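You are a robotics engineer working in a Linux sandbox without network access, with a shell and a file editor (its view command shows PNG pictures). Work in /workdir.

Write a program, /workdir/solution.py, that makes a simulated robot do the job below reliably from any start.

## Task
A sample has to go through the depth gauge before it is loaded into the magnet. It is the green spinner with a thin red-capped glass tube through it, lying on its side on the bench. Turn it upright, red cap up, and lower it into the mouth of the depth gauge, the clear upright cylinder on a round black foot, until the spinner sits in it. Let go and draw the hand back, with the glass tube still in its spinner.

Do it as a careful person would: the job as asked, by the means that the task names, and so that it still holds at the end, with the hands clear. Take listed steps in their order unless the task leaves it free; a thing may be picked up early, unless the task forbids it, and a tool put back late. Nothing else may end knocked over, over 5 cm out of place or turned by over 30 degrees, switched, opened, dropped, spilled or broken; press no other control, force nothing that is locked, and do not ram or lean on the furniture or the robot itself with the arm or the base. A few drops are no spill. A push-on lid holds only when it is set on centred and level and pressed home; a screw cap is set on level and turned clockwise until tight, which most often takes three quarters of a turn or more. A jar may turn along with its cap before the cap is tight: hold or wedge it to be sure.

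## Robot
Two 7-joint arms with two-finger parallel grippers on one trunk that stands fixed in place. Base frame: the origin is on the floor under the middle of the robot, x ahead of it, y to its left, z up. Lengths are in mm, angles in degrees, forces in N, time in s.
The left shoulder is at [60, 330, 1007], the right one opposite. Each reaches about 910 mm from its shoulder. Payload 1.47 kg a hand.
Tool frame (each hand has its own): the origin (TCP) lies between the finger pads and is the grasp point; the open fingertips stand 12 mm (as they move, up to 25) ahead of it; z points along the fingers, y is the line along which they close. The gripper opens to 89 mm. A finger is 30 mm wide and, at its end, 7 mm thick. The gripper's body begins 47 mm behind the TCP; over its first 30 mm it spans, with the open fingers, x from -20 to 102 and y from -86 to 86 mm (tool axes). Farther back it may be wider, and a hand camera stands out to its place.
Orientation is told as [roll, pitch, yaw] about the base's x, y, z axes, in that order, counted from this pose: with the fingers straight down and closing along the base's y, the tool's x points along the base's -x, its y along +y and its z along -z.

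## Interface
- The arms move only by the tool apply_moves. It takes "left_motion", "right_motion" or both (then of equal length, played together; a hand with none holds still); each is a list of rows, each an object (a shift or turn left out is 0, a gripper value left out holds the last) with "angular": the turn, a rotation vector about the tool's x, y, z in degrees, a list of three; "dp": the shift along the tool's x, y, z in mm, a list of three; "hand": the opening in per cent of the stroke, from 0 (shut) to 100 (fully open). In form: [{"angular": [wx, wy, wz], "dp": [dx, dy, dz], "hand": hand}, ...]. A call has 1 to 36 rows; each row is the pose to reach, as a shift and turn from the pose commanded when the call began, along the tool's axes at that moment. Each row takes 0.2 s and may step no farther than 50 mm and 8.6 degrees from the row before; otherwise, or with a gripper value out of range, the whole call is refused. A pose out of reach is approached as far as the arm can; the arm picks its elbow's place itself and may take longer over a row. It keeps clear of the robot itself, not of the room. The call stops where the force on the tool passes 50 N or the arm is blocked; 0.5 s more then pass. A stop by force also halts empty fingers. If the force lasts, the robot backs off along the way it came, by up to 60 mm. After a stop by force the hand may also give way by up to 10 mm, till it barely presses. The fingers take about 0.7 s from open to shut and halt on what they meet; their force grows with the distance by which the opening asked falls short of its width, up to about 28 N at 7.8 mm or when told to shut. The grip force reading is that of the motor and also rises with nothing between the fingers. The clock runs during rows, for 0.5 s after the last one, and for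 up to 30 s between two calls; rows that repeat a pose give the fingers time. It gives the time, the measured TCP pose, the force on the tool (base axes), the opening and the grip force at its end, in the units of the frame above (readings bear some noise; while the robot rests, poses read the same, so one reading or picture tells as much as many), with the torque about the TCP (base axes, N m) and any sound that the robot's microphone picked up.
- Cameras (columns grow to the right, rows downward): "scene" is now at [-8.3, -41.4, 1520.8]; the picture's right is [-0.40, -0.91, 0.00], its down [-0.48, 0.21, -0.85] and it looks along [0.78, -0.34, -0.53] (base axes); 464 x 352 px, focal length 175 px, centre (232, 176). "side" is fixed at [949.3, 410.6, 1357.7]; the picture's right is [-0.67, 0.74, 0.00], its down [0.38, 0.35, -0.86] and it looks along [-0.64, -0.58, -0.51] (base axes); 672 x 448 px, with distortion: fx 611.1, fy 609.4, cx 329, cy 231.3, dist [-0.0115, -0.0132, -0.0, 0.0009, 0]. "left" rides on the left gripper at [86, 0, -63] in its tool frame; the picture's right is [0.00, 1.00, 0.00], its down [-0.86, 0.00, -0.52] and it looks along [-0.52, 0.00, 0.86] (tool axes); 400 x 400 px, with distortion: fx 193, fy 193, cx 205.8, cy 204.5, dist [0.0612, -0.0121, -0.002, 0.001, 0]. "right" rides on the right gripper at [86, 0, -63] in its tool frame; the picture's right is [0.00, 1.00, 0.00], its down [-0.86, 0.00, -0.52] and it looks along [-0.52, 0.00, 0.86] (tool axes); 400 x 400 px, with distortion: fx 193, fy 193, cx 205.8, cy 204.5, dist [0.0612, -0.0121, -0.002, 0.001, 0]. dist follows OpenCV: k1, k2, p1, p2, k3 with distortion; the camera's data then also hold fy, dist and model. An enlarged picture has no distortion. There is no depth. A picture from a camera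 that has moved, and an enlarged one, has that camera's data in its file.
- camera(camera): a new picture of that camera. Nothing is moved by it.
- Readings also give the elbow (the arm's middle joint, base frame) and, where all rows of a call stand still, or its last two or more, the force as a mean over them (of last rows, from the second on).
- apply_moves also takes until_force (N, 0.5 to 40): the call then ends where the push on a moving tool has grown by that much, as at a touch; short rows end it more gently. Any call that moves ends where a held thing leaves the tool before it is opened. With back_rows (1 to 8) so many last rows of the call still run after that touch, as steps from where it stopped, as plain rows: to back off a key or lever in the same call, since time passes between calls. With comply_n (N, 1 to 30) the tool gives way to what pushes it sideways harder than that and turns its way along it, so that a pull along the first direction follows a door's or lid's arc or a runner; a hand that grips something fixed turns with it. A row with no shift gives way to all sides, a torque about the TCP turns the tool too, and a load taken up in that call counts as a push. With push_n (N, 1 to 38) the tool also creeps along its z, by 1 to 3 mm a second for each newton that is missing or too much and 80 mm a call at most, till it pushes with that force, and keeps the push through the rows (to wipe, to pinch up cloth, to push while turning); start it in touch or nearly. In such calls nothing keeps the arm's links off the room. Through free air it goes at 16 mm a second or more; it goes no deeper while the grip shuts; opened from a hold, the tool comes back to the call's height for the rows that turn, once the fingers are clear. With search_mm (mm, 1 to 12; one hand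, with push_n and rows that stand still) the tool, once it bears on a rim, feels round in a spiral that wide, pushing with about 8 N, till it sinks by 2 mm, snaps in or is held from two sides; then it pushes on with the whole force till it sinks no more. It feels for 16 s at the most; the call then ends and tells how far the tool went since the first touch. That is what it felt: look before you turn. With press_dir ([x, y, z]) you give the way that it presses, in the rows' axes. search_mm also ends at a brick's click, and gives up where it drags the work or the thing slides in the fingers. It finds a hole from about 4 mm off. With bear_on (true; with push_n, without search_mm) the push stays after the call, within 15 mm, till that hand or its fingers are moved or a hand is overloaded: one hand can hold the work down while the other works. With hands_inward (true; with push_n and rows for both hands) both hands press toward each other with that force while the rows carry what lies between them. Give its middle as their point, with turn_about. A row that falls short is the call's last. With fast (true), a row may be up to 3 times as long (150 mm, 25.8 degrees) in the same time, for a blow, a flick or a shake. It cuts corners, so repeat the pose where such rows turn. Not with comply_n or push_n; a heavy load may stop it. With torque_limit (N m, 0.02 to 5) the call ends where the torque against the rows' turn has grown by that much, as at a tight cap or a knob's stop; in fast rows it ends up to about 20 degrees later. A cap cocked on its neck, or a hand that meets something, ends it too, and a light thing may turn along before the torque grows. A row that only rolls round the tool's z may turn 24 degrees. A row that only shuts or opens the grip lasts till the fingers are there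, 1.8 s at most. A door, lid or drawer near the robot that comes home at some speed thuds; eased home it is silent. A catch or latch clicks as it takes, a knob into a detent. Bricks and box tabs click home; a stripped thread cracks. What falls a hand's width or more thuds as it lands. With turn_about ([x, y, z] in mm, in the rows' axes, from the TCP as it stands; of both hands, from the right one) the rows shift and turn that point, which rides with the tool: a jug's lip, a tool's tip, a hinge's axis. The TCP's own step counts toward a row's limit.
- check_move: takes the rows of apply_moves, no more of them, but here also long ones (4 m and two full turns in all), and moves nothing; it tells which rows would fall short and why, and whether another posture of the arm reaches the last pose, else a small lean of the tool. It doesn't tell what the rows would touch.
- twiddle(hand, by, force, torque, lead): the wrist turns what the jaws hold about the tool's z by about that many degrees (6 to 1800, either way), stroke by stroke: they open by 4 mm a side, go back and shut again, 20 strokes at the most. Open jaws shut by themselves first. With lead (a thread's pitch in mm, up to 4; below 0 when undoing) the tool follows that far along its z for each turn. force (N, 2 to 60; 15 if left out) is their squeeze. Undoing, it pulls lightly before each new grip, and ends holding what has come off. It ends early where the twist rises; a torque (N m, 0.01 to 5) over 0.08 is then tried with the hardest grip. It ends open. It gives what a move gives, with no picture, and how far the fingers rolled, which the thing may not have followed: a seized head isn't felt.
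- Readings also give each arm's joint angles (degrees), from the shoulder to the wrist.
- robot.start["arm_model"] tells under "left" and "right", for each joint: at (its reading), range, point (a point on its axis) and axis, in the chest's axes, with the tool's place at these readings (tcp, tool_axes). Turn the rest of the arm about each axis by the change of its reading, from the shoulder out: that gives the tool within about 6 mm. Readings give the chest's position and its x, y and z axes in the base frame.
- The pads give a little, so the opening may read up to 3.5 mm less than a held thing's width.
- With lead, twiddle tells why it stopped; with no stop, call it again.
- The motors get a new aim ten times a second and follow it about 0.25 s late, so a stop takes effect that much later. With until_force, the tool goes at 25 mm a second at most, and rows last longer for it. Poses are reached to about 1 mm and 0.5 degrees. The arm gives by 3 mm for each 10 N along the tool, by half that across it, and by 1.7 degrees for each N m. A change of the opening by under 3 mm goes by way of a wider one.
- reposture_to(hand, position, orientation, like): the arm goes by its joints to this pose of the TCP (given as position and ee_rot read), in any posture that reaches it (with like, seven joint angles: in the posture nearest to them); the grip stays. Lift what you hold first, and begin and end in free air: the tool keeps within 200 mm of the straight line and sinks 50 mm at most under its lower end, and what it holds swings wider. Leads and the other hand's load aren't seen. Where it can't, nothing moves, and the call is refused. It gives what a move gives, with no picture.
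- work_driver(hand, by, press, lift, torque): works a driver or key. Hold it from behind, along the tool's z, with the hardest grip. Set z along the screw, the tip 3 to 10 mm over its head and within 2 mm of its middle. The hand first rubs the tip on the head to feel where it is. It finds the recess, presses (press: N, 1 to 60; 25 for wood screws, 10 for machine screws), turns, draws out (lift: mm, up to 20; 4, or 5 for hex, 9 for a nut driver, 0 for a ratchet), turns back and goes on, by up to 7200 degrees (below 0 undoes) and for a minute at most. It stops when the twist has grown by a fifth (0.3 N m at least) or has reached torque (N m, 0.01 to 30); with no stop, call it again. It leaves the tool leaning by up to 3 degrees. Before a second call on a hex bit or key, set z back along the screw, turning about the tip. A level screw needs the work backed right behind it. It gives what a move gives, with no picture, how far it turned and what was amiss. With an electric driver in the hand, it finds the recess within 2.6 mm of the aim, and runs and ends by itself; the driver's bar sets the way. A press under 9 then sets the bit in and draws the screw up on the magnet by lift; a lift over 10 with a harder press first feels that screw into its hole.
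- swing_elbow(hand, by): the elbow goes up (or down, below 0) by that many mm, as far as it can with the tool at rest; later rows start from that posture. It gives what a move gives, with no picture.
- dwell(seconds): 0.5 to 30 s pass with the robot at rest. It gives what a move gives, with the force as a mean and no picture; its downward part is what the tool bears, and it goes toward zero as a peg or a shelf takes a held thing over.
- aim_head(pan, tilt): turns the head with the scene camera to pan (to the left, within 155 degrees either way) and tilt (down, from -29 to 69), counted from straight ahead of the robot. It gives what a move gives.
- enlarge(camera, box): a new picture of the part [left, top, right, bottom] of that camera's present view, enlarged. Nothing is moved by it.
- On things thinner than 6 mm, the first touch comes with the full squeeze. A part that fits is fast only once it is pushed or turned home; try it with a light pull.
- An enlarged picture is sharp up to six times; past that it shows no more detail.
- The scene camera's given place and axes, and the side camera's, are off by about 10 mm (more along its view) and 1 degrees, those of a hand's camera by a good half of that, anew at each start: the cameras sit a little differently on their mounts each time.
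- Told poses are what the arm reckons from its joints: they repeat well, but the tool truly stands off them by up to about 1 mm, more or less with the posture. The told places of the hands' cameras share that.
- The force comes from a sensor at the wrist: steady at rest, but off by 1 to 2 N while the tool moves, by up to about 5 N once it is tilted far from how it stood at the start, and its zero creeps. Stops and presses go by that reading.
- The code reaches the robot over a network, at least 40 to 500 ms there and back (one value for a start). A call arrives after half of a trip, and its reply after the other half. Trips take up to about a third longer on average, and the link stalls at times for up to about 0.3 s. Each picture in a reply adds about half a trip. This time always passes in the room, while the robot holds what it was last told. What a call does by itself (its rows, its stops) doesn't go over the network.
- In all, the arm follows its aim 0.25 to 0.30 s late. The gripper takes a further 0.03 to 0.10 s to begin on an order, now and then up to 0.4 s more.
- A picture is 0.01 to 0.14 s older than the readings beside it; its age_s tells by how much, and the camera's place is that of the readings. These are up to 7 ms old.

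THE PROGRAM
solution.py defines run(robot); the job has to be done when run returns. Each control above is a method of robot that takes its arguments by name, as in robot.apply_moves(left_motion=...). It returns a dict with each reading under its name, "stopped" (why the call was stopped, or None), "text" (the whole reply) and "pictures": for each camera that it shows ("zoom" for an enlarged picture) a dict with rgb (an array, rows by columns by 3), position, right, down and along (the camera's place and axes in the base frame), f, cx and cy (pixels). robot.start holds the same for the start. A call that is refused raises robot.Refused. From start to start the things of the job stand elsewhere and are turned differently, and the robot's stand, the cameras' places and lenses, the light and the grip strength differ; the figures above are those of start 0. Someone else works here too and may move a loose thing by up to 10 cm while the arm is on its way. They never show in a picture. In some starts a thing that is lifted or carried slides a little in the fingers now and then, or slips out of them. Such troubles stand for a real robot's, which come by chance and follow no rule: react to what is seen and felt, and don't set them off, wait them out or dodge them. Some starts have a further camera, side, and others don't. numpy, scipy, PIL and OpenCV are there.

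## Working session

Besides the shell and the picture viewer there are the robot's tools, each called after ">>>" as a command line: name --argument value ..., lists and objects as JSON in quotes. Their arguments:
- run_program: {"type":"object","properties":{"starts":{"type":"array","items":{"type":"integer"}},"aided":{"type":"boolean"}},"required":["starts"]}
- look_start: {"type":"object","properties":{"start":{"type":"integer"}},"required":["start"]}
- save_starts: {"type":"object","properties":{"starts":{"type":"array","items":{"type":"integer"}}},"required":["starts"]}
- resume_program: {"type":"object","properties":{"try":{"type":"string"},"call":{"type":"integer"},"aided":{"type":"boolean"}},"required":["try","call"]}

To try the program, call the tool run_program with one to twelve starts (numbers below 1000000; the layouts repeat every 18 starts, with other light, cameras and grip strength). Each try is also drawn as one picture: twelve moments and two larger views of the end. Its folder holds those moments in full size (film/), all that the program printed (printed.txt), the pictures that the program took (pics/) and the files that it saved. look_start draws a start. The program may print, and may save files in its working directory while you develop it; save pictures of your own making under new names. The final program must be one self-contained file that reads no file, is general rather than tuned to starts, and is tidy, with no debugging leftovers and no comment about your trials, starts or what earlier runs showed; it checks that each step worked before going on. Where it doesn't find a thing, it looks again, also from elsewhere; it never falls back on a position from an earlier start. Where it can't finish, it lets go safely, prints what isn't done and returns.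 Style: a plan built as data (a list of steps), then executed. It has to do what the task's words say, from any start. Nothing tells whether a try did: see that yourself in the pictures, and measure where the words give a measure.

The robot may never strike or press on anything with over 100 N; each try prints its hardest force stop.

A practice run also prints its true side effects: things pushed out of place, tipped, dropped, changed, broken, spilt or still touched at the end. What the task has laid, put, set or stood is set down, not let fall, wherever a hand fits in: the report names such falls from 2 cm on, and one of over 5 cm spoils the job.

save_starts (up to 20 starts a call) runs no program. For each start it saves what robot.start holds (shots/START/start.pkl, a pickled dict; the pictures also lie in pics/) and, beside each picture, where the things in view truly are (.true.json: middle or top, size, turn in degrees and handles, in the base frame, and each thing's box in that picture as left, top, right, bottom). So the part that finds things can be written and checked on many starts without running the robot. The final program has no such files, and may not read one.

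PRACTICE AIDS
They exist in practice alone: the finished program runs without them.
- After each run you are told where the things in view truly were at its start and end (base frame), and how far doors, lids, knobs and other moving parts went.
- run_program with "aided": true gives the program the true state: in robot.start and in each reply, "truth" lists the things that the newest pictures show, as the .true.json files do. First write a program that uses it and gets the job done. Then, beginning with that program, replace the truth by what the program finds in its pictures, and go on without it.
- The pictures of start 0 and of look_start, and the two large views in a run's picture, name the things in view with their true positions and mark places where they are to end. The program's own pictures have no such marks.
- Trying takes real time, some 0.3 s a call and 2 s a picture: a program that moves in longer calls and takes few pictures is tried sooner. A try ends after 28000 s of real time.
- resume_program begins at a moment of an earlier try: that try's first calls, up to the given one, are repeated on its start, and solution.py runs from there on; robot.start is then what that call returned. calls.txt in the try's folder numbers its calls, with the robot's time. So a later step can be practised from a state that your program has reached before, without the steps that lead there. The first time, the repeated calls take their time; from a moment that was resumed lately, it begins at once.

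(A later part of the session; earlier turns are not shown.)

View /workdir/tmp/m1.png

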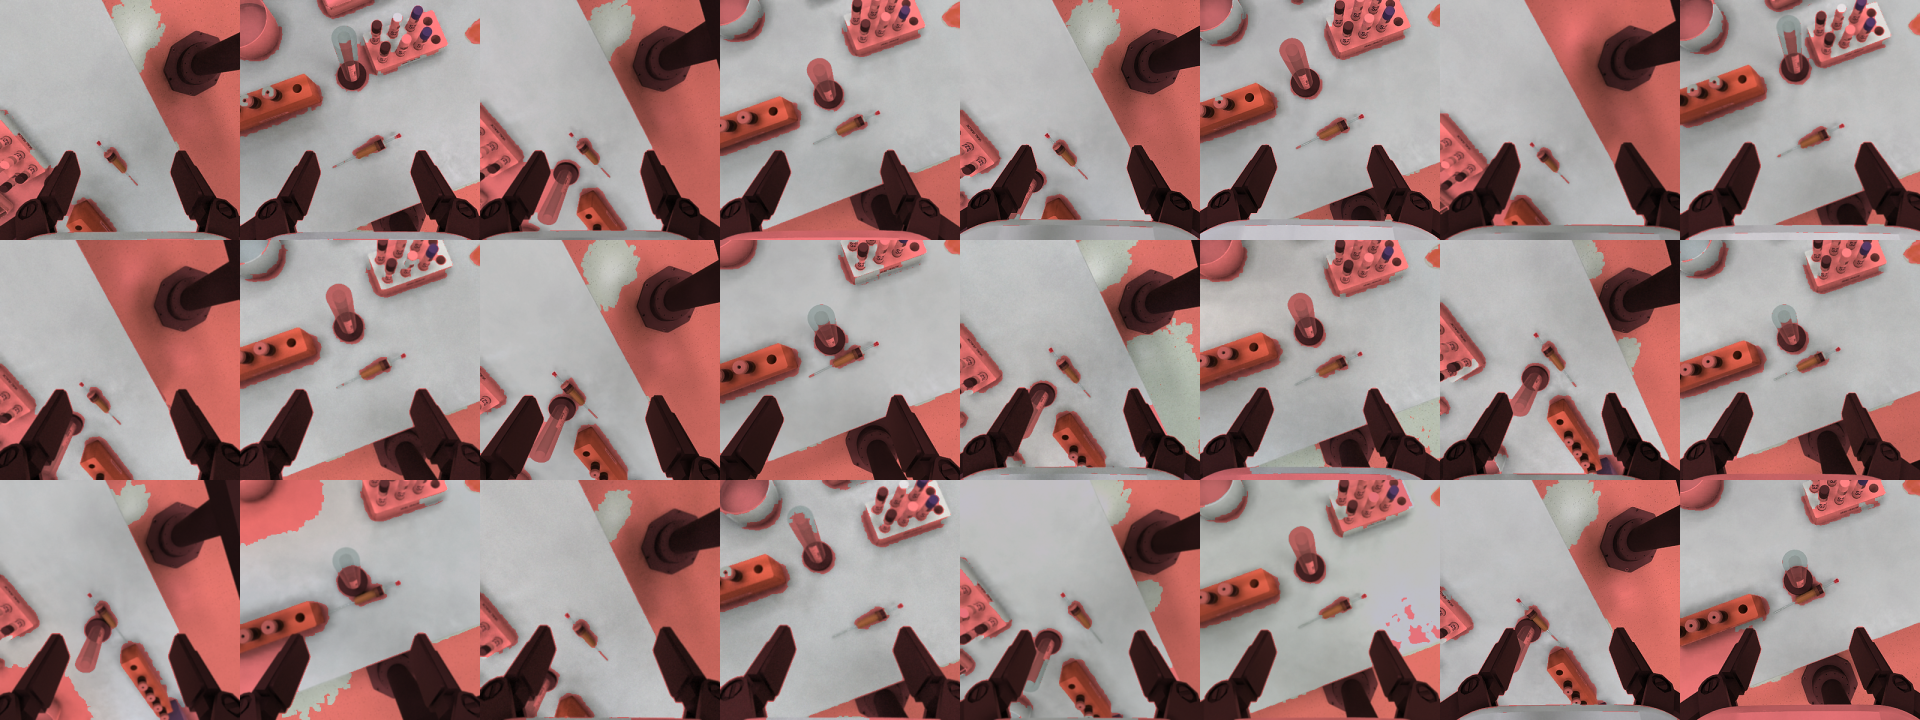

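```bash
cd /workdir && cat build.sh && wc -l src/*.py devtail.py && cat src/a_geometry.py src/b_vision.py
```

```text
#!/bin/sh
cd /workdir; cat src/*.py > solution.py; [ "$1" = dev ] && cat devtail.py $2 >> solution.py; python -c "import solution" && wc -l solution.py
  110 src/a_geometry.py
  349 src/b_vision.py
  198 src/c_planning.py
  187 src/d_robot.py
  413 src/e_job.py
   72 devtail.py
 1329 total
"""Stand the loaded NMR spinner upright in the depth gauge.

The spinner is gripped by its head with the hand camera on the side of the red cap, so that
the one camera later sees both the held sample and the gauge's foot between the fingers.
Lengths are in mm, angles in degrees, forces in N.
"""
from contextlib import suppress
from dataclasses import dataclass
from typing import Callable

import cv2
import numpy as np
from scipy.ndimage import gaussian_filter1d, map_coordinates, uniform_filter1d
from scipy.spatial.transform import Rotation

UP = np.array([0.0, 0.0, 1.0])
FLAT = np.array([1.0, 1.0, 0.0])

# Round parts as (radius, from, to) along their axis: the sample's count from the middle of
# the spinner toward the cap, the gauge's from the bench upward.
STEM = (8.4, -36.9, 13.0)
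HEAD = (12.5, 13.0, 37.0)
BAND = (12.64, 21.35, 31.25)
TUBE = (2.5, -105.0, 73.0)
CAP_NECK = (3.23, 67.15, 72.0)
CAP_TOP = (4.18, 72.0, 76.05)
FOOT = (35.8, 0.0, 11.3)
COLUMN = (19.0, 12.0, 131.0)


# ---------------------------------------------------------------------------- geometry

def unit(v):
    v = np.asarray(v, float)
    return v / np.maximum(np.linalg.norm(v, axis=-1, keepdims=True), 1e-9)


def length(v):
    return np.linalg.norm(v, axis=-1)


def turn(rotvec):
    return Rotation.from_rotvec(rotvec, degrees=True).as_matrix()


def rotvec_of(matrix):
    return Rotation.from_matrix(matrix).as_rotvec(degrees=True)


def bearing(v):
    return np.degrees(np.arctan2(v[1], v[0]))


def direction(angle):
    return np.array([np.cos(np.radians(angle)), np.sin(np.radians(angle)), 0.0])


def angle_between(a, b):
    return np.degrees(np.arccos(np.clip(unit(a) @ unit(b), -1, 1)))


@dataclass(frozen=True)
class Pose:
    """A frame: its origin, and its axes as columns."""
    p: np.ndarray
    R: np.ndarray

    def __matmul__(self, other):
        return Pose(self.p + self.R @ other.p, self.R @ other.R)

    def inverse(self):
        return Pose(-self.R.T @ self.p, self.R.T)

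    def place(self, points):
        return np.asarray(points, float) @ self.R.T + self.p

    def local(self, points):
        return (np.asarray(points, float) - self.p) @ self.R

    def shifted(self, by):
        return Pose(self.p + by, self.R)


@dataclass(frozen=True)
class Sample:
    """The spinner's middle, its axis toward the cap, and how far the tube is pushed up in it."""
    middle: np.ndarray
    axis: np.ndarray
    slide: float = 0.0

    def at(self, along):
        return self.middle + np.multiply.outer(along, self.axis)

    def moved(self, pose):
        return Sample(pose.place(self.middle), pose.R @ self.axis, self.slide)

    @property
    def stands(self):
        return self.axis[2] > 0.7


def lying(place, heading, bench):
    """The sample as it rests on the bench: on its head and the end of its stem."""
    return Sample(place * FLAT + (bench + 11.4) * UP, unit(direction(heading) + 0.078 * UP))


def fingertip(gap):
    """How far the fingertips stand ahead of the TCP; they swing on links of 55 mm."""
    return np.sqrt(55.0 ** 2 - (gap / 2 - 9.0) ** 2) - 30.05


# ---------------------------------------------------------------------------- pictures

def ramp(x, low, high):
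    return np.clip((x - low) / (high - low), 0, 1).astype(np.float32)


class View:
    """An undistorted picture, with the bench's grey scaled to one, and the pose of its camera.

    A hand's view also knows the tool's pose and opening, to tell what the fingers hide.
    """

    def __init__(self, picture, camera, tool=None, gap=None):
        self.camera, self.tool, self.gap = camera, tool, gap
        self.f = picture["f"]
        self.centre = np.array([picture["cx"], picture["cy"]]) - 0.5
        rgb = np.asarray(picture["rgb"], np.float32)
        pixels = rgb[::4, ::4].reshape(-1, 3)
        level = pixels.min(axis=1)
        white = np.median(pixels[level >= np.percentile(level, 75)], axis=0)
        self.rgb = rgb / np.maximum(white, 1)
        self.size = np.array(rgb.shape[1::-1])
        r, g, b = np.moveaxis(cv2.GaussianBlur(self.rgb, (0, 0), 0.7), 2, 0)
        total = r + g + b + 0.15
        self.masks = {
            "dark": ramp(np.log(total / 3), 0.3, -2.2),
            "red": ramp((r - g) / total, 0.08, 0.20) * ramp((b - g) / total, -0.06, -0.02),
            "green": ramp((g - b) / total, 0.0, 0.16) * ramp((g - r) / total, -0.03, 0.01),
            "lime": ramp((g - b) / total, 0.06, 0.14) * ramp((g - r) / total, 0.0, 0.04),
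        }

    def project(self, points):
        local = self.camera.local(points)
        return self.centre + self.f * local[..., :2] / np.maximum(local[..., 2:], 1.0)

    def rays(self, pixels):
        xy = (pixels - self.centre) / self.f
        return unit(np.concatenate([xy, np.ones_like(xy[..., :1])], axis=-1) @ self.camera.R.T)

    def shows(self, points):
        """Which points lie in the picture and not behind the gripper."""
        pixels = self.project(points)
        seen = np.all((pixels > 4) & (pixels < self.size - 5), axis=-1)
        if self.tool is not None:
            eye = self.tool.local(self.camera.p)
            ray = self.tool.local(points) - eye
            fingers = (self.gap / 2 - 0.7, fingertip(self.gap) + 1)
            for face, (beside, behind) in ((15.0, fingers), (-15.0, fingers), (25.0, (-1.0, -46.3))):
                share = (face - eye[0]) / np.minimum(ray[..., 0], -1e-6)
                cross = eye + share[..., None] * ray
                seen &= ~((share < 1) & (np.abs(cross[..., 1]) > beside) & (cross[..., 2] < behind))
        return seen

    def read(self, image, points, outside=0.0):
        """The image's values where a two-dimensional array of points appears."""
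        pixels = np.clip(self.project(points), -9, 9000).astype(np.float32)
        return cv2.remap(image, pixels, None, cv2.INTER_LINEAR, borderValue=outside)

    def edges(self, colour, points, normals, reach):
        """Rays to where the colour ends near these outline points, and which were found."""
        pixels = self.project(points)
        across = unit(self.project(points + 0.1 * normals) - pixels)
        steps = np.arange(-reach - 3, reach + 3.01, 0.5)
        where = (pixels[:, None] + steps[:, None] * across[:, None]).transpose(2, 0, 1)[::-1]
        profile = np.stack([map_coordinates(self.rgb[..., c], where, order=1, mode="nearest") for c in range(3)], -1)
        if colour in ("red", "green"):
            profile -= 0.7 * profile.mean(axis=-1, keepdims=True)
        slope = length(gaussian_filter1d(profile, 1.6, axis=1, order=1))
        if colour == "clear":
            drop = 30 * length(gaussian_filter1d(profile, 3.0, axis=1, order=1))[:, 6:-6]
        else:
            mask = uniform_filter1d(map_coordinates(self.masks[colour], where, order=1, mode="nearest"), 5, axis=1)
            drop = np.maximum(mask[:, 2:-10] - mask[:, 10:-2], 0)
        rows = np.arange(len(points))
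        best = np.argmax(drop * slope[:, 6:-6] * (1 - 0.3 * np.abs(steps[6:-6]) / reach), axis=1)
        found = drop[rows, best] > 0.1
        peak = best + 4 + np.argmax(slope[rows[:, None], best[:, None] + np.arange(4, 9)], axis=1)
        before, top, after = (slope[rows, peak + k] for k in (-1, 0, 1))
        offset = steps[peak] + np.clip(0.25 * (after - before) / np.maximum(2 * top - before - after, 1e-6), -0.5, 0.5)
        return self.rays(pixels + offset[:, None] * across), found


# ---------------------------------------------------------------------------- outlines
# An outline is a list of (colour, points, outward normals, which points are in sight).

def edge_of(eye, points, tangents, outward, rounding=0.0):
    normals = unit(np.cross(tangents, points - eye))
    normals *= np.sign(np.sum(normals * outward, axis=-1, keepdims=True))
    return points + rounding * normals, normals


class Lathe:
    """The edges that round parts on one axis show to an eye."""

    def __init__(self, eye, origin, axis):
        self.eye, self.origin, self.axis = eye, origin, axis
        self.height = (eye - origin) @ axis
        self.offset = eye - origin - self.height * axis
        self.front = unit(self.offset)
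        self.beside = np.cross(axis, self.front)

    def spokes(self, angles):
        return np.outer(np.cos(angles), self.front) + np.outer(np.sin(angles), self.beside)

    def rim(self, colour, radius, along, end, rounding=0.0, count=48, arc=None):
        """The rim at a part's upper (end 1) or lower (end -1) end; with arc, its near side only."""
        angles = np.linspace(-np.pi, np.pi, count, endpoint=False)
        spokes = self.spokes(angles)
        core = self.origin + (along - end * rounding) * self.axis + (radius - rounding) * spokes
        wall_in_sight = np.cos(angles) * length(self.offset) > radius
        if arc is None:
            seen, outward = wall_in_sight != (end * (self.height - along) > 0), spokes + end * self.axis
        else:
            seen, outward = wall_in_sight & (np.abs(angles) < np.radians(arc)), end * self.axis
        return (colour, *edge_of(self.eye, core, np.cross(self.axis, spokes), outward, rounding), seen)

    def flanks(self, colour, radius, start, stop, count):
        angle = np.arccos(min(radius / max(length(self.offset), 1e-6), 1.0))
        spokes = self.spokes(np.repeat([-angle, angle], count))
        along = np.tile(np.linspace(start, stop, count), 2)
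        points = self.origin + np.outer(along, self.axis) + radius * spokes
        return colour, points, spokes, np.full(2 * count, angle > 0)

    def behind(self, edge, part, margin):
        """The edge without those of its points that the part hides."""
        colour, points, normals, seen = edge
        ray = points - self.eye
        rise = ray @ self.axis + 1e-9
        sideways = ray - np.outer(rise, self.axis)
        ends = (np.array([[part[1] - margin], [part[2] + margin]]) - self.height) / rise
        enter, leave = np.maximum(ends.min(axis=0), 0), np.minimum(ends.max(axis=0), 1)
        nearest = np.clip(-(sideways @ self.offset) / np.sum(sideways ** 2, axis=1), enter, leave)
        hidden = (enter < leave) & (length(self.offset + nearest[:, None] * sideways) < part[0] + margin)
        return colour, points, normals, seen & ~hidden


def sample_outline(sample, eye):
    body = Lathe(eye, sample.middle, sample.axis)
    tube = Lathe(eye, sample.at(sample.slide), sample.axis)
    small = [
        body.flanks("green", STEM[0], STEM[1] + 3, STEM[2] - 4, 16),
        body.rim("green", STEM[0], STEM[1], -1, 2.4),
        tube.rim("red", CAP_TOP[0], CAP_TOP[2], 1),
        tube.flanks("red", CAP_TOP[0], CAP_TOP[1] + 0.7, CAP_TOP[2] - 0.7, 3),
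        tube.behind(tube.flanks("red", CAP_NECK[0], CAP_NECK[1] + 0.7, CAP_NECK[2] - 0.7, 4), CAP_TOP, 0.2),
        tube.behind(tube.rim("red", CAP_NECK[0], CAP_NECK[1], -1, count=32), CAP_TOP, 0.2),
    ]
    band = [body.rim("dark", BAND[0], BAND[1], -1, count=72, arc=60),
            body.rim("dark", BAND[0], BAND[2], 1, count=72, arc=60)]
    return [body.behind(edge, HEAD, 0.7) for edge in small] + band


def gauge_outline(foot, eye):
    """The foot's rims. Its wall looks pale at a grazing angle; there the upper rim is the edge."""
    gauge = Lathe(eye, foot, UP)
    upper = gauge.rim("dark", FOOT[0], FOOT[2], 1, 0.65, count=120)
    lower = gauge.rim("dark", FOOT[0], FOOT[1], -1, 1.2, count=120)
    facing = np.sum(unit((upper[1] - foot) * FLAT) * unit(eye - upper[1]), axis=1)
    return [(*upper[:3], facing < 0.28), (*lower[:3], facing > 0.35)]


def column_outline(foot, mouth, eye):
    """The clear column's flanks and the near side of its top."""
    column = Lathe(eye, foot, unit(mouth - foot))
    return [column.rim("clear", COLUMN[0], length(mouth - foot), 1, count=160, arc=75),
            column.flanks("clear", COLUMN[0], 70, COLUMN[2] - 5, 20)]


def finger_outline(gap, eye):
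    """The straight edges of both fingers, in the tool's frame."""
    lines = [  # from, to (across the finger, out from its pad, ahead of its tip), outward
        ((-14.42, -0.04, -7), (-14.42, -0.04, -36), (-1, -1, 0)),
        ((-9, -0.05, -1.31), (9, -0.05, -1.31), (0, -1, 1)),
        ((15.23, 3.5, -1.51), (15.23, 6.0, -1.51), (1, 0, 1)),
        ((16.09, 6.88, -5), (16.09, 6.88, -15), (1, 1, 0)),
        ((8.14, 13.77, -21), (8.14, 13.83, -38), (1, 1, 0)),
    ]
    outline = []
    for side in (-1, 1):
        mirror = np.array([1.0, side, 1.0])
        for start, stop, outward in lines:
            points = (np.linspace(start, stop, 20) + [0, gap / 2, fingertip(gap)]) * mirror
            edge = edge_of(eye, points, points[-1] - points[0], outward * mirror)
            outline.append(("dark", *edge, np.ones(len(points), bool)))
    return outline


def fit_outline(views, model, spread, reaches):
    """Fit a model's outline to the edges in the views.

    model(x, view) gives the camera's pose and the outline for the parameters x, which are
    expected within spread of zero. Edges are sought within each of reaches (pixels) in turn.
    Returns x and, for each colour, the share of its outline that lies on an edge.
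    """
    spread = np.asarray(spread, float)
    x = np.zeros(len(spread))

    def errors(values, matches):
        result = []
        for view, found in zip(views, matches):
            camera, outline = model(values, view)
            for (_, points, normals, _), (index, rays) in zip(outline, found):
                miss = rays @ camera.R.T - unit(points[index] - camera.p)
                result.append(view.f * np.sum(normals[index] * miss, axis=1))
        return np.concatenate(result)

    for reach in reaches:
        matches, colours, sought = [], [], {}
        for view in views:
            view.camera, outline = model(x, view)
            matches.append([])
            for colour, points, normals, seen in outline:
                index = np.flatnonzero(seen & view.shows(points))
                rays, found = view.edges(colour, points[index], normals[index], reach)
                matches[-1].append((index[found], rays[found] @ view.camera.R))
                colours += [colour] * int(found.sum())
                sought[colour] = sought.get(colour, 0) + len(index)
        start = errors(x, matches)
        slopes = np.stack([(errors(x + step, matches) - start) / 0.01 for step in 0.01 * np.eye(len(x))], axis=1)
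        miss = start
        for scale in np.geomspace(reach, max(reach / 8, 0.5), 8):
            weighted = slopes.T / (1 + (miss / scale) ** 2) ** 2
            change = -np.linalg.solve(weighted @ slopes + np.diag(spread ** -2), weighted @ start + x / spread ** 2)
            miss = start + slopes @ change
        x = x + change
    on_edge = [colour for colour, error in zip(colours, miss) if abs(error) < 1.2]
    return x, {colour: on_edge.count(colour) / max(count, 15) for colour, count in sought.items()}


def reaches_for(view, point, doubt):
    """Search ranges that close in from a doubt in mm at that point."""
    first = np.clip(doubt * view.f / length(point - view.camera.p), 4, 70)
    return np.round(np.geomspace(first, 2.5, 6))


def fit_sample(view, guess, doubt, spread):
    """Refine a sample's pose. spread: along its axis, sideways, up; its yaw, its pitch; the tube's slide."""
    reference = UP if abs(guess.axis[2]) < 0.9 else view.camera.p - guess.middle
    side = unit(np.cross(reference, guess.axis))
    frame = np.stack([guess.axis, side, np.cross(guess.axis, side)])

    def sample(x):
        axis = unit(guess.axis + np.radians(x[3:5]) @ frame[1:])
        return Sample(guess.at(25.0) + x[:3] @ frame - 25.0 * axis, axis, guess.slide + x[5])

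    x, match = fit_outline([view], lambda x, v: (v.camera, sample_outline(sample(x), v.camera.p)),
                           spread, reaches_for(view, guess.middle, doubt))
    return sample(x), match


def fit_gauge(view, guess, doubt, height_spread):
    """Refine the place of the gauge's foot."""
    x, match = fit_outline([view], lambda x, v: (v.camera, gauge_outline(guess + x, v.camera.p)),
                           [50, 50, height_spread], reaches_for(view, guess, doubt))
    return guess + x, match["dark"]


def fit_mouth(view, foot):
    """Where the gauge's mouth appears; a slight error in the camera's tilt sets it off from over the foot."""
    guess = foot + COLUMN[2] * UP
    x, match = fit_outline([view], lambda x, v: (v.camera, column_outline(foot, guess + x, v.camera.p)),
                           [1.0, 1.0, 0.01], reaches_for(view, guess, 1.5))
    return guess + x, match["clear"]


def fit_mount(views, gap, guess):
    """Find a hand camera's true pose on its tool from how it sees the fingers."""
    def mount(x):
        return Pose(guess.p + x[:3], turn(x[3:]) @ guess.R)

    x, match = fit_outline(views, lambda x, v: (mount(x), finger_outline(gap, mount(x).p)),
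                           [20, 20, 20, 1.2, 1.2, 1.2], [70, 45, 25, 12, 6, 3, 3])
    return mount(x), match["dark"]


# ---------------------------------------------------------------------------- searching
# A view is searched as a plan: resampled on a level grid, where things have their true size.

CELL = 2.0
GRID = np.stack(np.meshgrid(np.arange(300, 1100, CELL), np.arange(-700, 700, CELL), [0.0], indexing="ij"), -1)[:, :, 0]


def ring(inner, outer):
    """A filter that averages a plan over a ring."""
    span = np.arange(-round(outer / CELL), round(outer / CELL) + 1) * CELL
    radius = np.hypot(*np.meshgrid(span, span))
    inside = (radius >= inner) & (radius <= outer)
    return (inside / inside.sum()).astype(np.float32)


def gauge_candidates(view, levels):
    """Places of dark discs of the foot's size on a bench at one of these levels, best first."""
    peaks = []
    for level in levels:
        cells = GRID + (level + 8) * UP
        plan = np.where(view.shows(cells), view.read(np.minimum(view.masks["dark"], 0.6), cells), np.float32(0.3))
        score = cv2.filter2D(plan, -1, ring(22, 33)) - cv2.filter2D(plan, -1, ring(44, 54))
        for _ in range(3):
            cell = np.unravel_index(np.argmax(score), score.shape)
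            peaks.append((score[cell], GRID[cell] + level * UP))
            cv2.circle(score, (int(cell[1]), int(cell[0])), 25, 0, -1)
    places = []
    for score, place in sorted(peaks, key=lambda peak: -peak[0]):
        eye = view.camera.p
        if score > 0.15 and all(angle_between(place - eye, other - eye) > 2 for other in places):
            places.append(place)
    return places[:5]


def blobs(plan, smallest, largest):
    """The cells of each patch in a plan whose area (square mm) lies between the bounds."""
    count, labels, stats, _ = cv2.connectedComponentsWithStats(plan.astype(np.uint8))
    return [GRID[labels == k] for k in range(1, count) if smallest <= stats[k, cv2.CC_STAT_AREA] * CELL ** 2 <= largest]


def sample_candidates(view, bench):
    """Lying samples: green bars of the stem's size with a red spot in line, best first."""
    stems = blobs(view.read(view.masks["lime"], GRID + (bench + 10) * UP) > 0.5, 250, 2200)
    caps = blobs(view.read(view.masks["red"], GRID + (bench + 17) * UP) > 0.2, 8, 400)
    found = []
    for stem in stems:
        middle = stem.mean(axis=0)
        long_way = np.linalg.svd(stem - middle, full_matrices=False)[2][0]
        for cap in caps:
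            span = cap.mean(axis=0) - middle
            if 55 < length(span) < 135 and abs(unit(span) @ long_way) > 0.9:
                found.append((abs(length(span) - 83), lying(middle + 12 * unit(span), bearing(span), bench)))
        found += [(100, lying(middle + 12 * way, bearing(way), bench)) for way in (long_way, -long_way)]
    return [sample for _, sample in sorted(found, key=lambda item: item[0])][:5]


def bare_bench(view, bench, near):
    """The pixels of plain grey that hang together with the bench round the given places."""
    smooth = np.log(cv2.GaussianBlur(view.rgb, (0, 0), 1.2) + 0.03)
    seeds = np.concatenate([place * FLAT + bench * UP + 60 * np.array([direction(a) for a in range(0, 360, 15)])
                            for place in near])
    seeds = np.round(view.project(seeds[view.shows(seeds)])).astype(int)[:, ::-1]
    if not len(seeds):
        return np.zeros(smooth.shape[:2], np.float32)
    smooth -= np.median(smooth[tuple(seeds.T)], axis=0)
    grey = smooth.mean(axis=2)
    plain = (np.hypot(*np.gradient(grey)) < 0.035) & (np.ptp(smooth, axis=2) < 0.07) & (grey > -0.6)
    plain = cv2.erode(plain.astype(np.uint8), np.ones((3, 3), np.uint8))
    labels = cv2.connectedComponents(plain, connectivity=4)[1]
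    votes = np.bincount(labels[tuple(seeds.T)])
    bare = np.isin(labels, np.flatnonzero(votes >= 3)) & (labels > 0)
    return cv2.dilate(bare.astype(np.float32), np.ones((5, 5), np.uint8))
```

```bash
cd /workdir && cat src/c_planning.py src/d_robot.py
```

```text
# ---------------------------------------------------------------------------- poses of a hand

STRETCH_LIMIT = 638.0  # of 649 from the shoulder to the wrist, with the elbow straight
HEADING_LIMIT = 168.0  # how far the wrist rolls the camera away from pointing outward
MOUTH = COLUMN[2]
SEATED = MOUTH - HEAD[1]  # heights of the spinner's middle over the bench
ON_RIM = MOUTH - STEM[1]
TIP_AT_MOUTH = MOUTH - TUBE[1]
HEADROOM = 15.0


def attitude(heading, pitch, roll=0.0):
    """The tool's axes with the camera toward heading, and pitched up from pointing down."""
    return Rotation.from_euler("ZXY", [heading, roll, -pitch], degrees=True).as_matrix() @ np.diag([1.0, -1.0, -1.0])


def hand_points(gap):
    """Points that fill the gripper and its camera, in the tool's frame."""
    tip, pad = fingertip(gap), gap / 2
    finger = np.array([[[-15, pad, tip - 19], [15, pad + 7, tip]],
                       [[-15, pad, tip - 38], [15, pad + 14, tip - 19]],
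                       [[-18, pad, -95], [18, pad + 42, tip - 38]]])
    body = [[[-40, -55, -170], [40, 55, -77]], [[20, -25, -110], [105, 25, -47]]]
    boxes = np.concatenate([finger, finger * [1, -1, 1], body])
    shares = np.stack(np.meshgrid(*[np.linspace(0, 1, 6)] * 3), -1).reshape(-1, 3)
    return (boxes[:, :1] + shares * (boxes[:, 1:] - boxes[:, :1])).reshape(-1, 3)


def sample_points(sample):
    return sample.at(np.linspace(TUBE[1], CAP_TOP[2], 19) + sample.slide)


def gauge_clearance(points, foot):
    radius, height = length((points - foot) * FLAT), points[:, 2] - foot[2]
    return min(np.maximum(radius - part[0], height - part[2]).min() for part in (FOOT, COLUMN))


def placing(held, target, forward):
    """The pose that brings the held sample onto the target, with the fingers pointing about forward."""
    def frame(axis, ahead):
        side = unit(np.cross(axis, ahead))
        return np.column_stack([np.cross(side, axis), side, axis])

    R = frame(target.axis, forward) @ frame(held.axis, [0, 0, 1]).T
    return Pose(target.middle - R @ held.middle, R)


@dataclass(frozen=True)
class Grip:
    """Where the fingertips cross the spinner, how far the hand leans toward the cap,
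    and whether its camera is on the cap's side (1) or the other (-1)."""
    along: float
    lean: float
    camera: int = 1

    @property
    def width(self):
        return 2 * (HEAD if self.along > 0 else STEM)[0]

    @property
    def opening(self):
        return self.width + 9

    def pose(self, sample, toward, bench):
        """The pose that takes this grip from the given side, as deep as the bench allows."""
        out = unit(toward - (toward @ sample.axis) * sample.axis)
        cos, sin = direction(self.lean)[:2]
        x, z = self.camera * (cos * sample.axis - sin * out), -sin * sample.axis - cos * out
        crossing = sample.at(self.along)
        room = crossing[2] - 15 * abs(x[2]) - bench - 1.2
        depth = min(11.0, room / max(out[2], 0.01))
        return Pose(crossing - depth * out - fingertip(self.width) * z, np.column_stack([x, np.cross(z, x), z]))


# The first ones can go on to the gauge; the others serve to lay the sample in a better place.
GRIPS = [Grip(along, 17) for along in (30, 34, 38)] + [
    Grip(along, lean * camera, camera) for along in (28, -14) for lean in (0, 20, -20) for camera in (1, -1)]


class Workspace:
    """The poses and ways that are open to one arm."""

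    def __init__(self, shoulder):
        self.shoulder = shoulder

    def outward(self, place):
        return unit((place - self.shoulder) * FLAT)

    def angles(self, pose):
        """Heading, pitch and roll, with the heading counted the way round that the wrist can go."""
        heading, roll, pitch = Rotation.from_matrix(pose.R @ attitude(0, 0)).as_euler("ZXY", degrees=True)
        outward = bearing(pose.p - self.shoulder)
        return np.array([outward + (heading - outward + 180) % 360 - 180, -pitch, roll])

    def stretch(self, pose):
        """From the shoulder to the wrist, which is 247 mm behind the TCP and 76 mm off its axis."""
        x, y, z = pose.local(self.shoulder)
        return np.hypot(np.hypot(x, y) - 76, z + 247)

    def reaches(self, pose, margin=0.0):
        twist = self.angles(pose)[0] - bearing(pose.p - self.shoulder)
        return self.stretch(pose) + margin <= STRETCH_LIMIT and abs(twist) + margin <= HEADING_LIMIT

    def drawn_in(self, pose, ease=0.0):
        """The pose, brought toward the shoulder as far as the arm needs it."""
        for _ in range(5):
            pose = pose.shifted(-max(self.stretch(pose) + ease - STRETCH_LIMIT, 0) * self.outward(pose.p))
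        return pose

    def backed_off(self, pose, distance=50.0):
        return self.drawn_in(pose.shifted(-distance * pose.R[:, 2]))

    def raised(self, pose, points, level, ease=0.0):
        """The pose, lifted until these points of the tool's frame are all over the level."""
        return self.drawn_in(pose.shifted(max(level - pose.place(points)[:, 2].min(), 0) * UP), ease)

    def glide(self, start, goal, step, adjust=lambda pose, share: pose):
        """The poses that lead from start to goal in rows of at most step mm and 8 degrees."""
        first, last, count = self.angles(start), self.angles(goal), 1
        while True:
            poses = [adjust(Pose(start.p + share * (goal.p - start.p), attitude(*first + share * (last - first))), share)
                     for share in np.linspace(0, 1, count + 1)]
            excess = max(max(length(b.p - a.p) / step, length(rotvec_of(a.R.T @ b.R)) / 8)
                         for a, b in zip(poses, poses[1:]))
            if excess <= 1 or count > 500:
                return poses[1:]
            count = int(count * excess) + 1

    def flight(self, start, goal, points, level, step):
        """The way up from start and across to over the goal, with the points kept over the level."""
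        def adjust(pose, share):
            return self.raised(pose, points, level, ease * np.sin(np.pi * share))

        top, end = self.raised(start, points, level), self.raised(goal, points, level)
        ease = min(30.0, length(self.angles(top) - self.angles(end)) / 2)
        return self.glide(start, top, min(step, 20)) + self.glide(top, end, step, adjust)

    def looking(self, target, heading, pitch):
        """A pose whose camera has the target 300 mm ahead, well clear of the fingers."""
        R = attitude(heading, pitch)
        return Pose(target - R @ [-40, 0, 210], R)

    def gripping(self, grip, sample, bench):
        """A lying sample is taken from above, a standing one from the shoulder's side."""
        return grip.pose(sample, -self.outward(sample.middle) if sample.stands else UP, bench)

    def upright(self, held, foot, height):
        """The pose that stands the held sample over the gauge, with its middle at that height."""
        return placing(held, Sample(foot + height * UP, UP), self.outward(foot))

    def can_insert(self, held, foot):
        """Whether a sample so held gets into the gauge, with the camera seeing the gauge's foot."""
        lean = bearing([held.axis[0], -held.axis[2]])
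        lower_corner = (np.array([-15, 0, fingertip(2 * HEAD[0])]) - held.middle) @ held.axis
        return (7 < lean < 36 and 3 < lower_corner < 32
                and self.reaches(self.upright(held, foot, TIP_AT_MOUTH - held.slide + HEADROOM / 2)))

    def clearance(self, pose, sample, opening, foot):
        """How near the hand comes to the gauge on its way to this pose, and the sample on its way up."""
        hand = hand_points(opening)
        top = self.raised(pose, hand, foot[2] + MOUTH + HEADROOM)
        ready = self.backed_off(pose)
        gaps = [gauge_clearance(a.shifted(share * (b.p - a.p)).place(hand), foot)
                for a, b in ((pose, ready), (ready, top), (pose, top)) for share in (0, 0.25, 0.5, 0.75)]
        if not sample.stands:
            gaps += [gauge_clearance(sample_points(sample) + share * (top.p - pose.p), foot) - HEAD[0]
                     for share in (0.3, 0.6, 0.9)]
        return min(gaps)


class Clutter:
    """Where other things may stand: wherever none of the views sees through to the bare bench."""

    def __init__(self):
        self.views = []

    def add(self, view, foot, sample):
        bare = bare_bench(view, foot[2], [foot, sample.middle])
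        known = [(point, HEAD[0] + 8) for point in sample_points(sample)] + [(foot + 5 * UP, FOOT[0] + 12)]
        known += [(foot + height * UP, COLUMN[0] + 6) for height in np.linspace(20, MOUTH, 12)]
        for point, radius in known:
            depth = view.camera.local(point)[2]
            if depth > 50:
                cv2.circle(bare, tuple(int(v) for v in view.project(point)), int(radius * view.f / depth) + 1, 1, -1)
        self.views.append((view, bare))

    def share(self, points):
        """The share of these points that may lie in something."""
        free = [(view.read(bare, points[None])[0] > 0.5) & view.shows(points) for view, bare in self.views]
        shown = [view.shows(points) for view, _ in self.views]
        return np.mean((np.sum(shown, axis=0) >= 2) & ~np.any(free, axis=0))

    def is_bare(self, points):
        """Whether the bench was seen to be bare at all of these points."""
        free = [(view.read(bare, points[None])[0] > 0.5) & view.shows(points) for view, bare in self.views]
        return bool(np.all(np.any(free, axis=0)))


# ---------------------------------------------------------------------------- the robot

class Setback(Exception):
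    """A step did not work."""


def camera_pose(picture):
    return Pose(np.asarray(picture["position"], float),
                np.column_stack([picture["right"], picture["down"], picture["along"]]))


class Eye:
    """A camera that is used through enlarged pictures, since those have no distortion."""

    def __init__(self, robot, name):
        self.robot, self.name = robot, name
        self.lens = robot.start["pictures"].get(name) or robot.camera(camera=name)["pictures"][name]
        self.size = np.array(self.lens["rgb"].shape[1::-1])
        self.centre = np.array([self.lens["cx"], self.lens["cy"]])

    def picture(self, low, high):
        box = [int(round(v)) for v in (*np.clip(low, 0, self.size), *np.clip(high, 0, self.size))]
        return self.robot.enlarge(camera=self.name, box=box)["pictures"]["zoom"]

    def close_up(self, points, margin):
        """A view of these points and a margin in mm round them, or None where they are out of sight."""
        local = self.camera.local(points)
        if local[:, 2].min() < 20:
            return None
        scale = self.lens["f"] / local[:, 2:]
        low = np.maximum((self.centre + scale * (local[:, :2] - margin)).min(axis=0) - 2, 0)
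        high = np.minimum((self.centre + scale * (local[:, :2] + margin)).max(axis=0) + 2, self.size)
        return self.view(low, high) if (high - low).min() > 10 else None


class Head(Eye):
    """The scene camera."""

    camera = None

    def aim(self, pan, tilt):
        self.robot.aim_head(pan=pan, tilt=tilt)
        self.robot.dwell(seconds=0.5)

    def view(self, low, high):
        picture = self.picture(low, high)
        self.camera = camera_pose(picture)
        return View(picture, self.camera)

    def overview(self):
        half = self.lens["f"] * np.array([0.4, 0.3])
        return self.view(self.centre - half, self.centre + half)


class Arm(Eye):
    """An arm with its gripper and camera."""

    STROKE = 89.0

    def __init__(self, robot, name):
        super().__init__(robot, name)
        self.reading = robot.start
        chest = Pose(np.array(robot.start["chest position"]), np.array(robot.start["chest axes"]).T)
        self.space = Workspace(chest.place(robot.start["arm_model"][name]["point"][0]))
        self.side = np.sign(self.space.shoulder[1])
        self.rest = Pose(self.space.shoulder + [320, 0, 145], attitude(-90 * self.side, 0))
        self.aim = self.tool  # rows count from the commanded pose, which no reading tells
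        self.mount = self.told_mount = self.tool.inverse() @ camera_pose(self.lens)
        self.mount_match = 0.0

    @property
    def tool(self):
        turned = Rotation.from_euler("xyz", self.reading[f"{self.name}_ee_rot"], degrees=True).as_matrix()
        return Pose(np.array(self.reading[f"{self.name}_position"], float), turned @ np.diag([-1.0, 1.0, -1.0]))

    @property
    def gap(self):
        return self.reading[f"{self.name}_finger_gap"]

    @property
    def camera(self):
        return self.tool @ self.mount

    def view(self, low, high):
        return View(self.picture(low, high), self.camera, self.tool, self.gap)

    def overview(self):
        return self.view((0, 0), self.size)

    def calibrate(self):
        """Improve the camera's pose on the tool from pictures of the wide open fingers."""
        views = [View(self.picture((left, 230), (left + 130, 360)), self.told_mount) for left in (30, 255)]
        mount, match = fit_mount(views, self.gap, self.told_mount)
        if match > max(self.mount_match, 0.7):
            self.mount, self.mount_match = mount, match

    def follow(self, poses, opening=None, **options):
        """Go through the poses; tells whether the hand got to the last without being stopped."""
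        hand = {} if opening is None else {"hand": float(min(100 * opening / self.STROKE, 100))}
        for first in range(0, len(poses), 36):
            start, batch = self.aim, poses[first:first + 36]
            rows = [{"dp": start.local(pose.p).tolist(), "angular": rotvec_of(start.R.T @ pose.R).tolist(), **hand}
                    for pose in batch]
            self.reading = self.robot.apply_moves(**{f"{self.name}_motion": rows}, **options)
            self.aim = batch[-1]
            if self.reading["stopped"]:
                way = unit(self.aim.p - start.p)
                self.aim = start.shifted(((self.tool.p - start.p) @ way) * way)
                if not self.is_at(self.aim, 2.0, 1.0):
                    self.aim = self.tool
                return False
            if not self.is_at(self.aim, 4.0, 2.0):
                raise Setback(f"the {self.name} arm fell short of a pose")
        return True

    def is_at(self, pose, distance, angle):
        return length(self.tool.p - pose.p) < distance and length(rotvec_of(self.tool.R.T @ pose.R)) < angle

    def way(self, goals, step):
        return [pose for start, goal in zip((self.aim, *goals), goals) for pose in self.space.glide(start, goal, step)]

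    def move(self, *goals, step=15.0, **options):
        if not self.follow(self.way(goals, step), **options):
            raise Setback(f"the {self.name} hand was stopped on its way")

    def touches(self, shift, step, force):
        """Shift the hand until it meets something; tells whether it did."""
        return not self.follow(self.way([self.aim.shifted(shift)], step), until_force=force)

    def open_to(self, opening):
        self.follow([self.aim] * 2, opening)

    def settle(self, seconds=0.5):
        self.reading = self.robot.dwell(seconds=seconds)

    def regain(self, pose):
        """Get to an easy pose in free air, however far off the aim is, in a posture like that of the start."""
        with suppress(Setback):
            self.move(pose)
        self.aim = self.tool
        turned = Rotation.from_matrix(pose.R @ np.diag([-1.0, 1.0, -1.0])).as_euler("xyz", degrees=True)
        self.reading = self.robot.reposture_to(hand=self.name, position=pose.p.tolist(), orientation=turned.tolist(),
                                               like=list(self.robot.start[f"{self.name}_joint angles"]))
        self.aim = self.tool


# ---------------------------------------------------------------------------- finding the things

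def confirm_gauge(eye, foot, doubt, height_spread):
    """The place on the bench under the gauge's mouth, where close-ups show it near this guess, else None."""
    for _ in range(3):
        view = eye.close_up(foot + FOOT[0] * np.array([direction(a) for a in range(0, 360, 30)]), doubt + 8)
        if view is None:
            return None
        guess, (foot, match) = foot, fit_gauge(view, foot, doubt, height_spread)
        shift = length(np.cross(foot - guess, unit(guess - view.camera.p)))
        if match > 0.45 and shift < doubt / 2:
            mouth, match = fit_mouth(view, foot)
            return mouth - MOUTH * UP if match > 0.7 and view.shows(mouth) else foot
        if match < 0.25:
            return None
    return None


def confirm_sample(eye, sample, doubt, spread):
    """The sample's pose where close-ups show it near this guess, else None."""
    for _ in range(3):
        view = eye.close_up(sample.at(np.array([STEM[1], HEAD[2], CAP_TOP[2] + sample.slide])), doubt + 11)
        if view is None:
            return None
        guess, (sample, match) = sample, fit_sample(view, sample, doubt, spread)
        shift = length(np.cross(sample.middle - guess.middle, unit(guess.middle - view.camera.p)))
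        if min(match.values()) > 0.35 and sum(match.values()) > 1.6 and shift < doubt / 2:
            return sample
        if sum(match.values()) < 0.5:
            return None
    return None


def spot(confirm, known, search):
    """Confirm a thing at its known place, or else the first of the candidates that a search gives."""
    found = None if known is None else confirm(known)
    if found is None:
        found = next((thing for thing in map(confirm, search()) if thing is not None), None)
    return found
```

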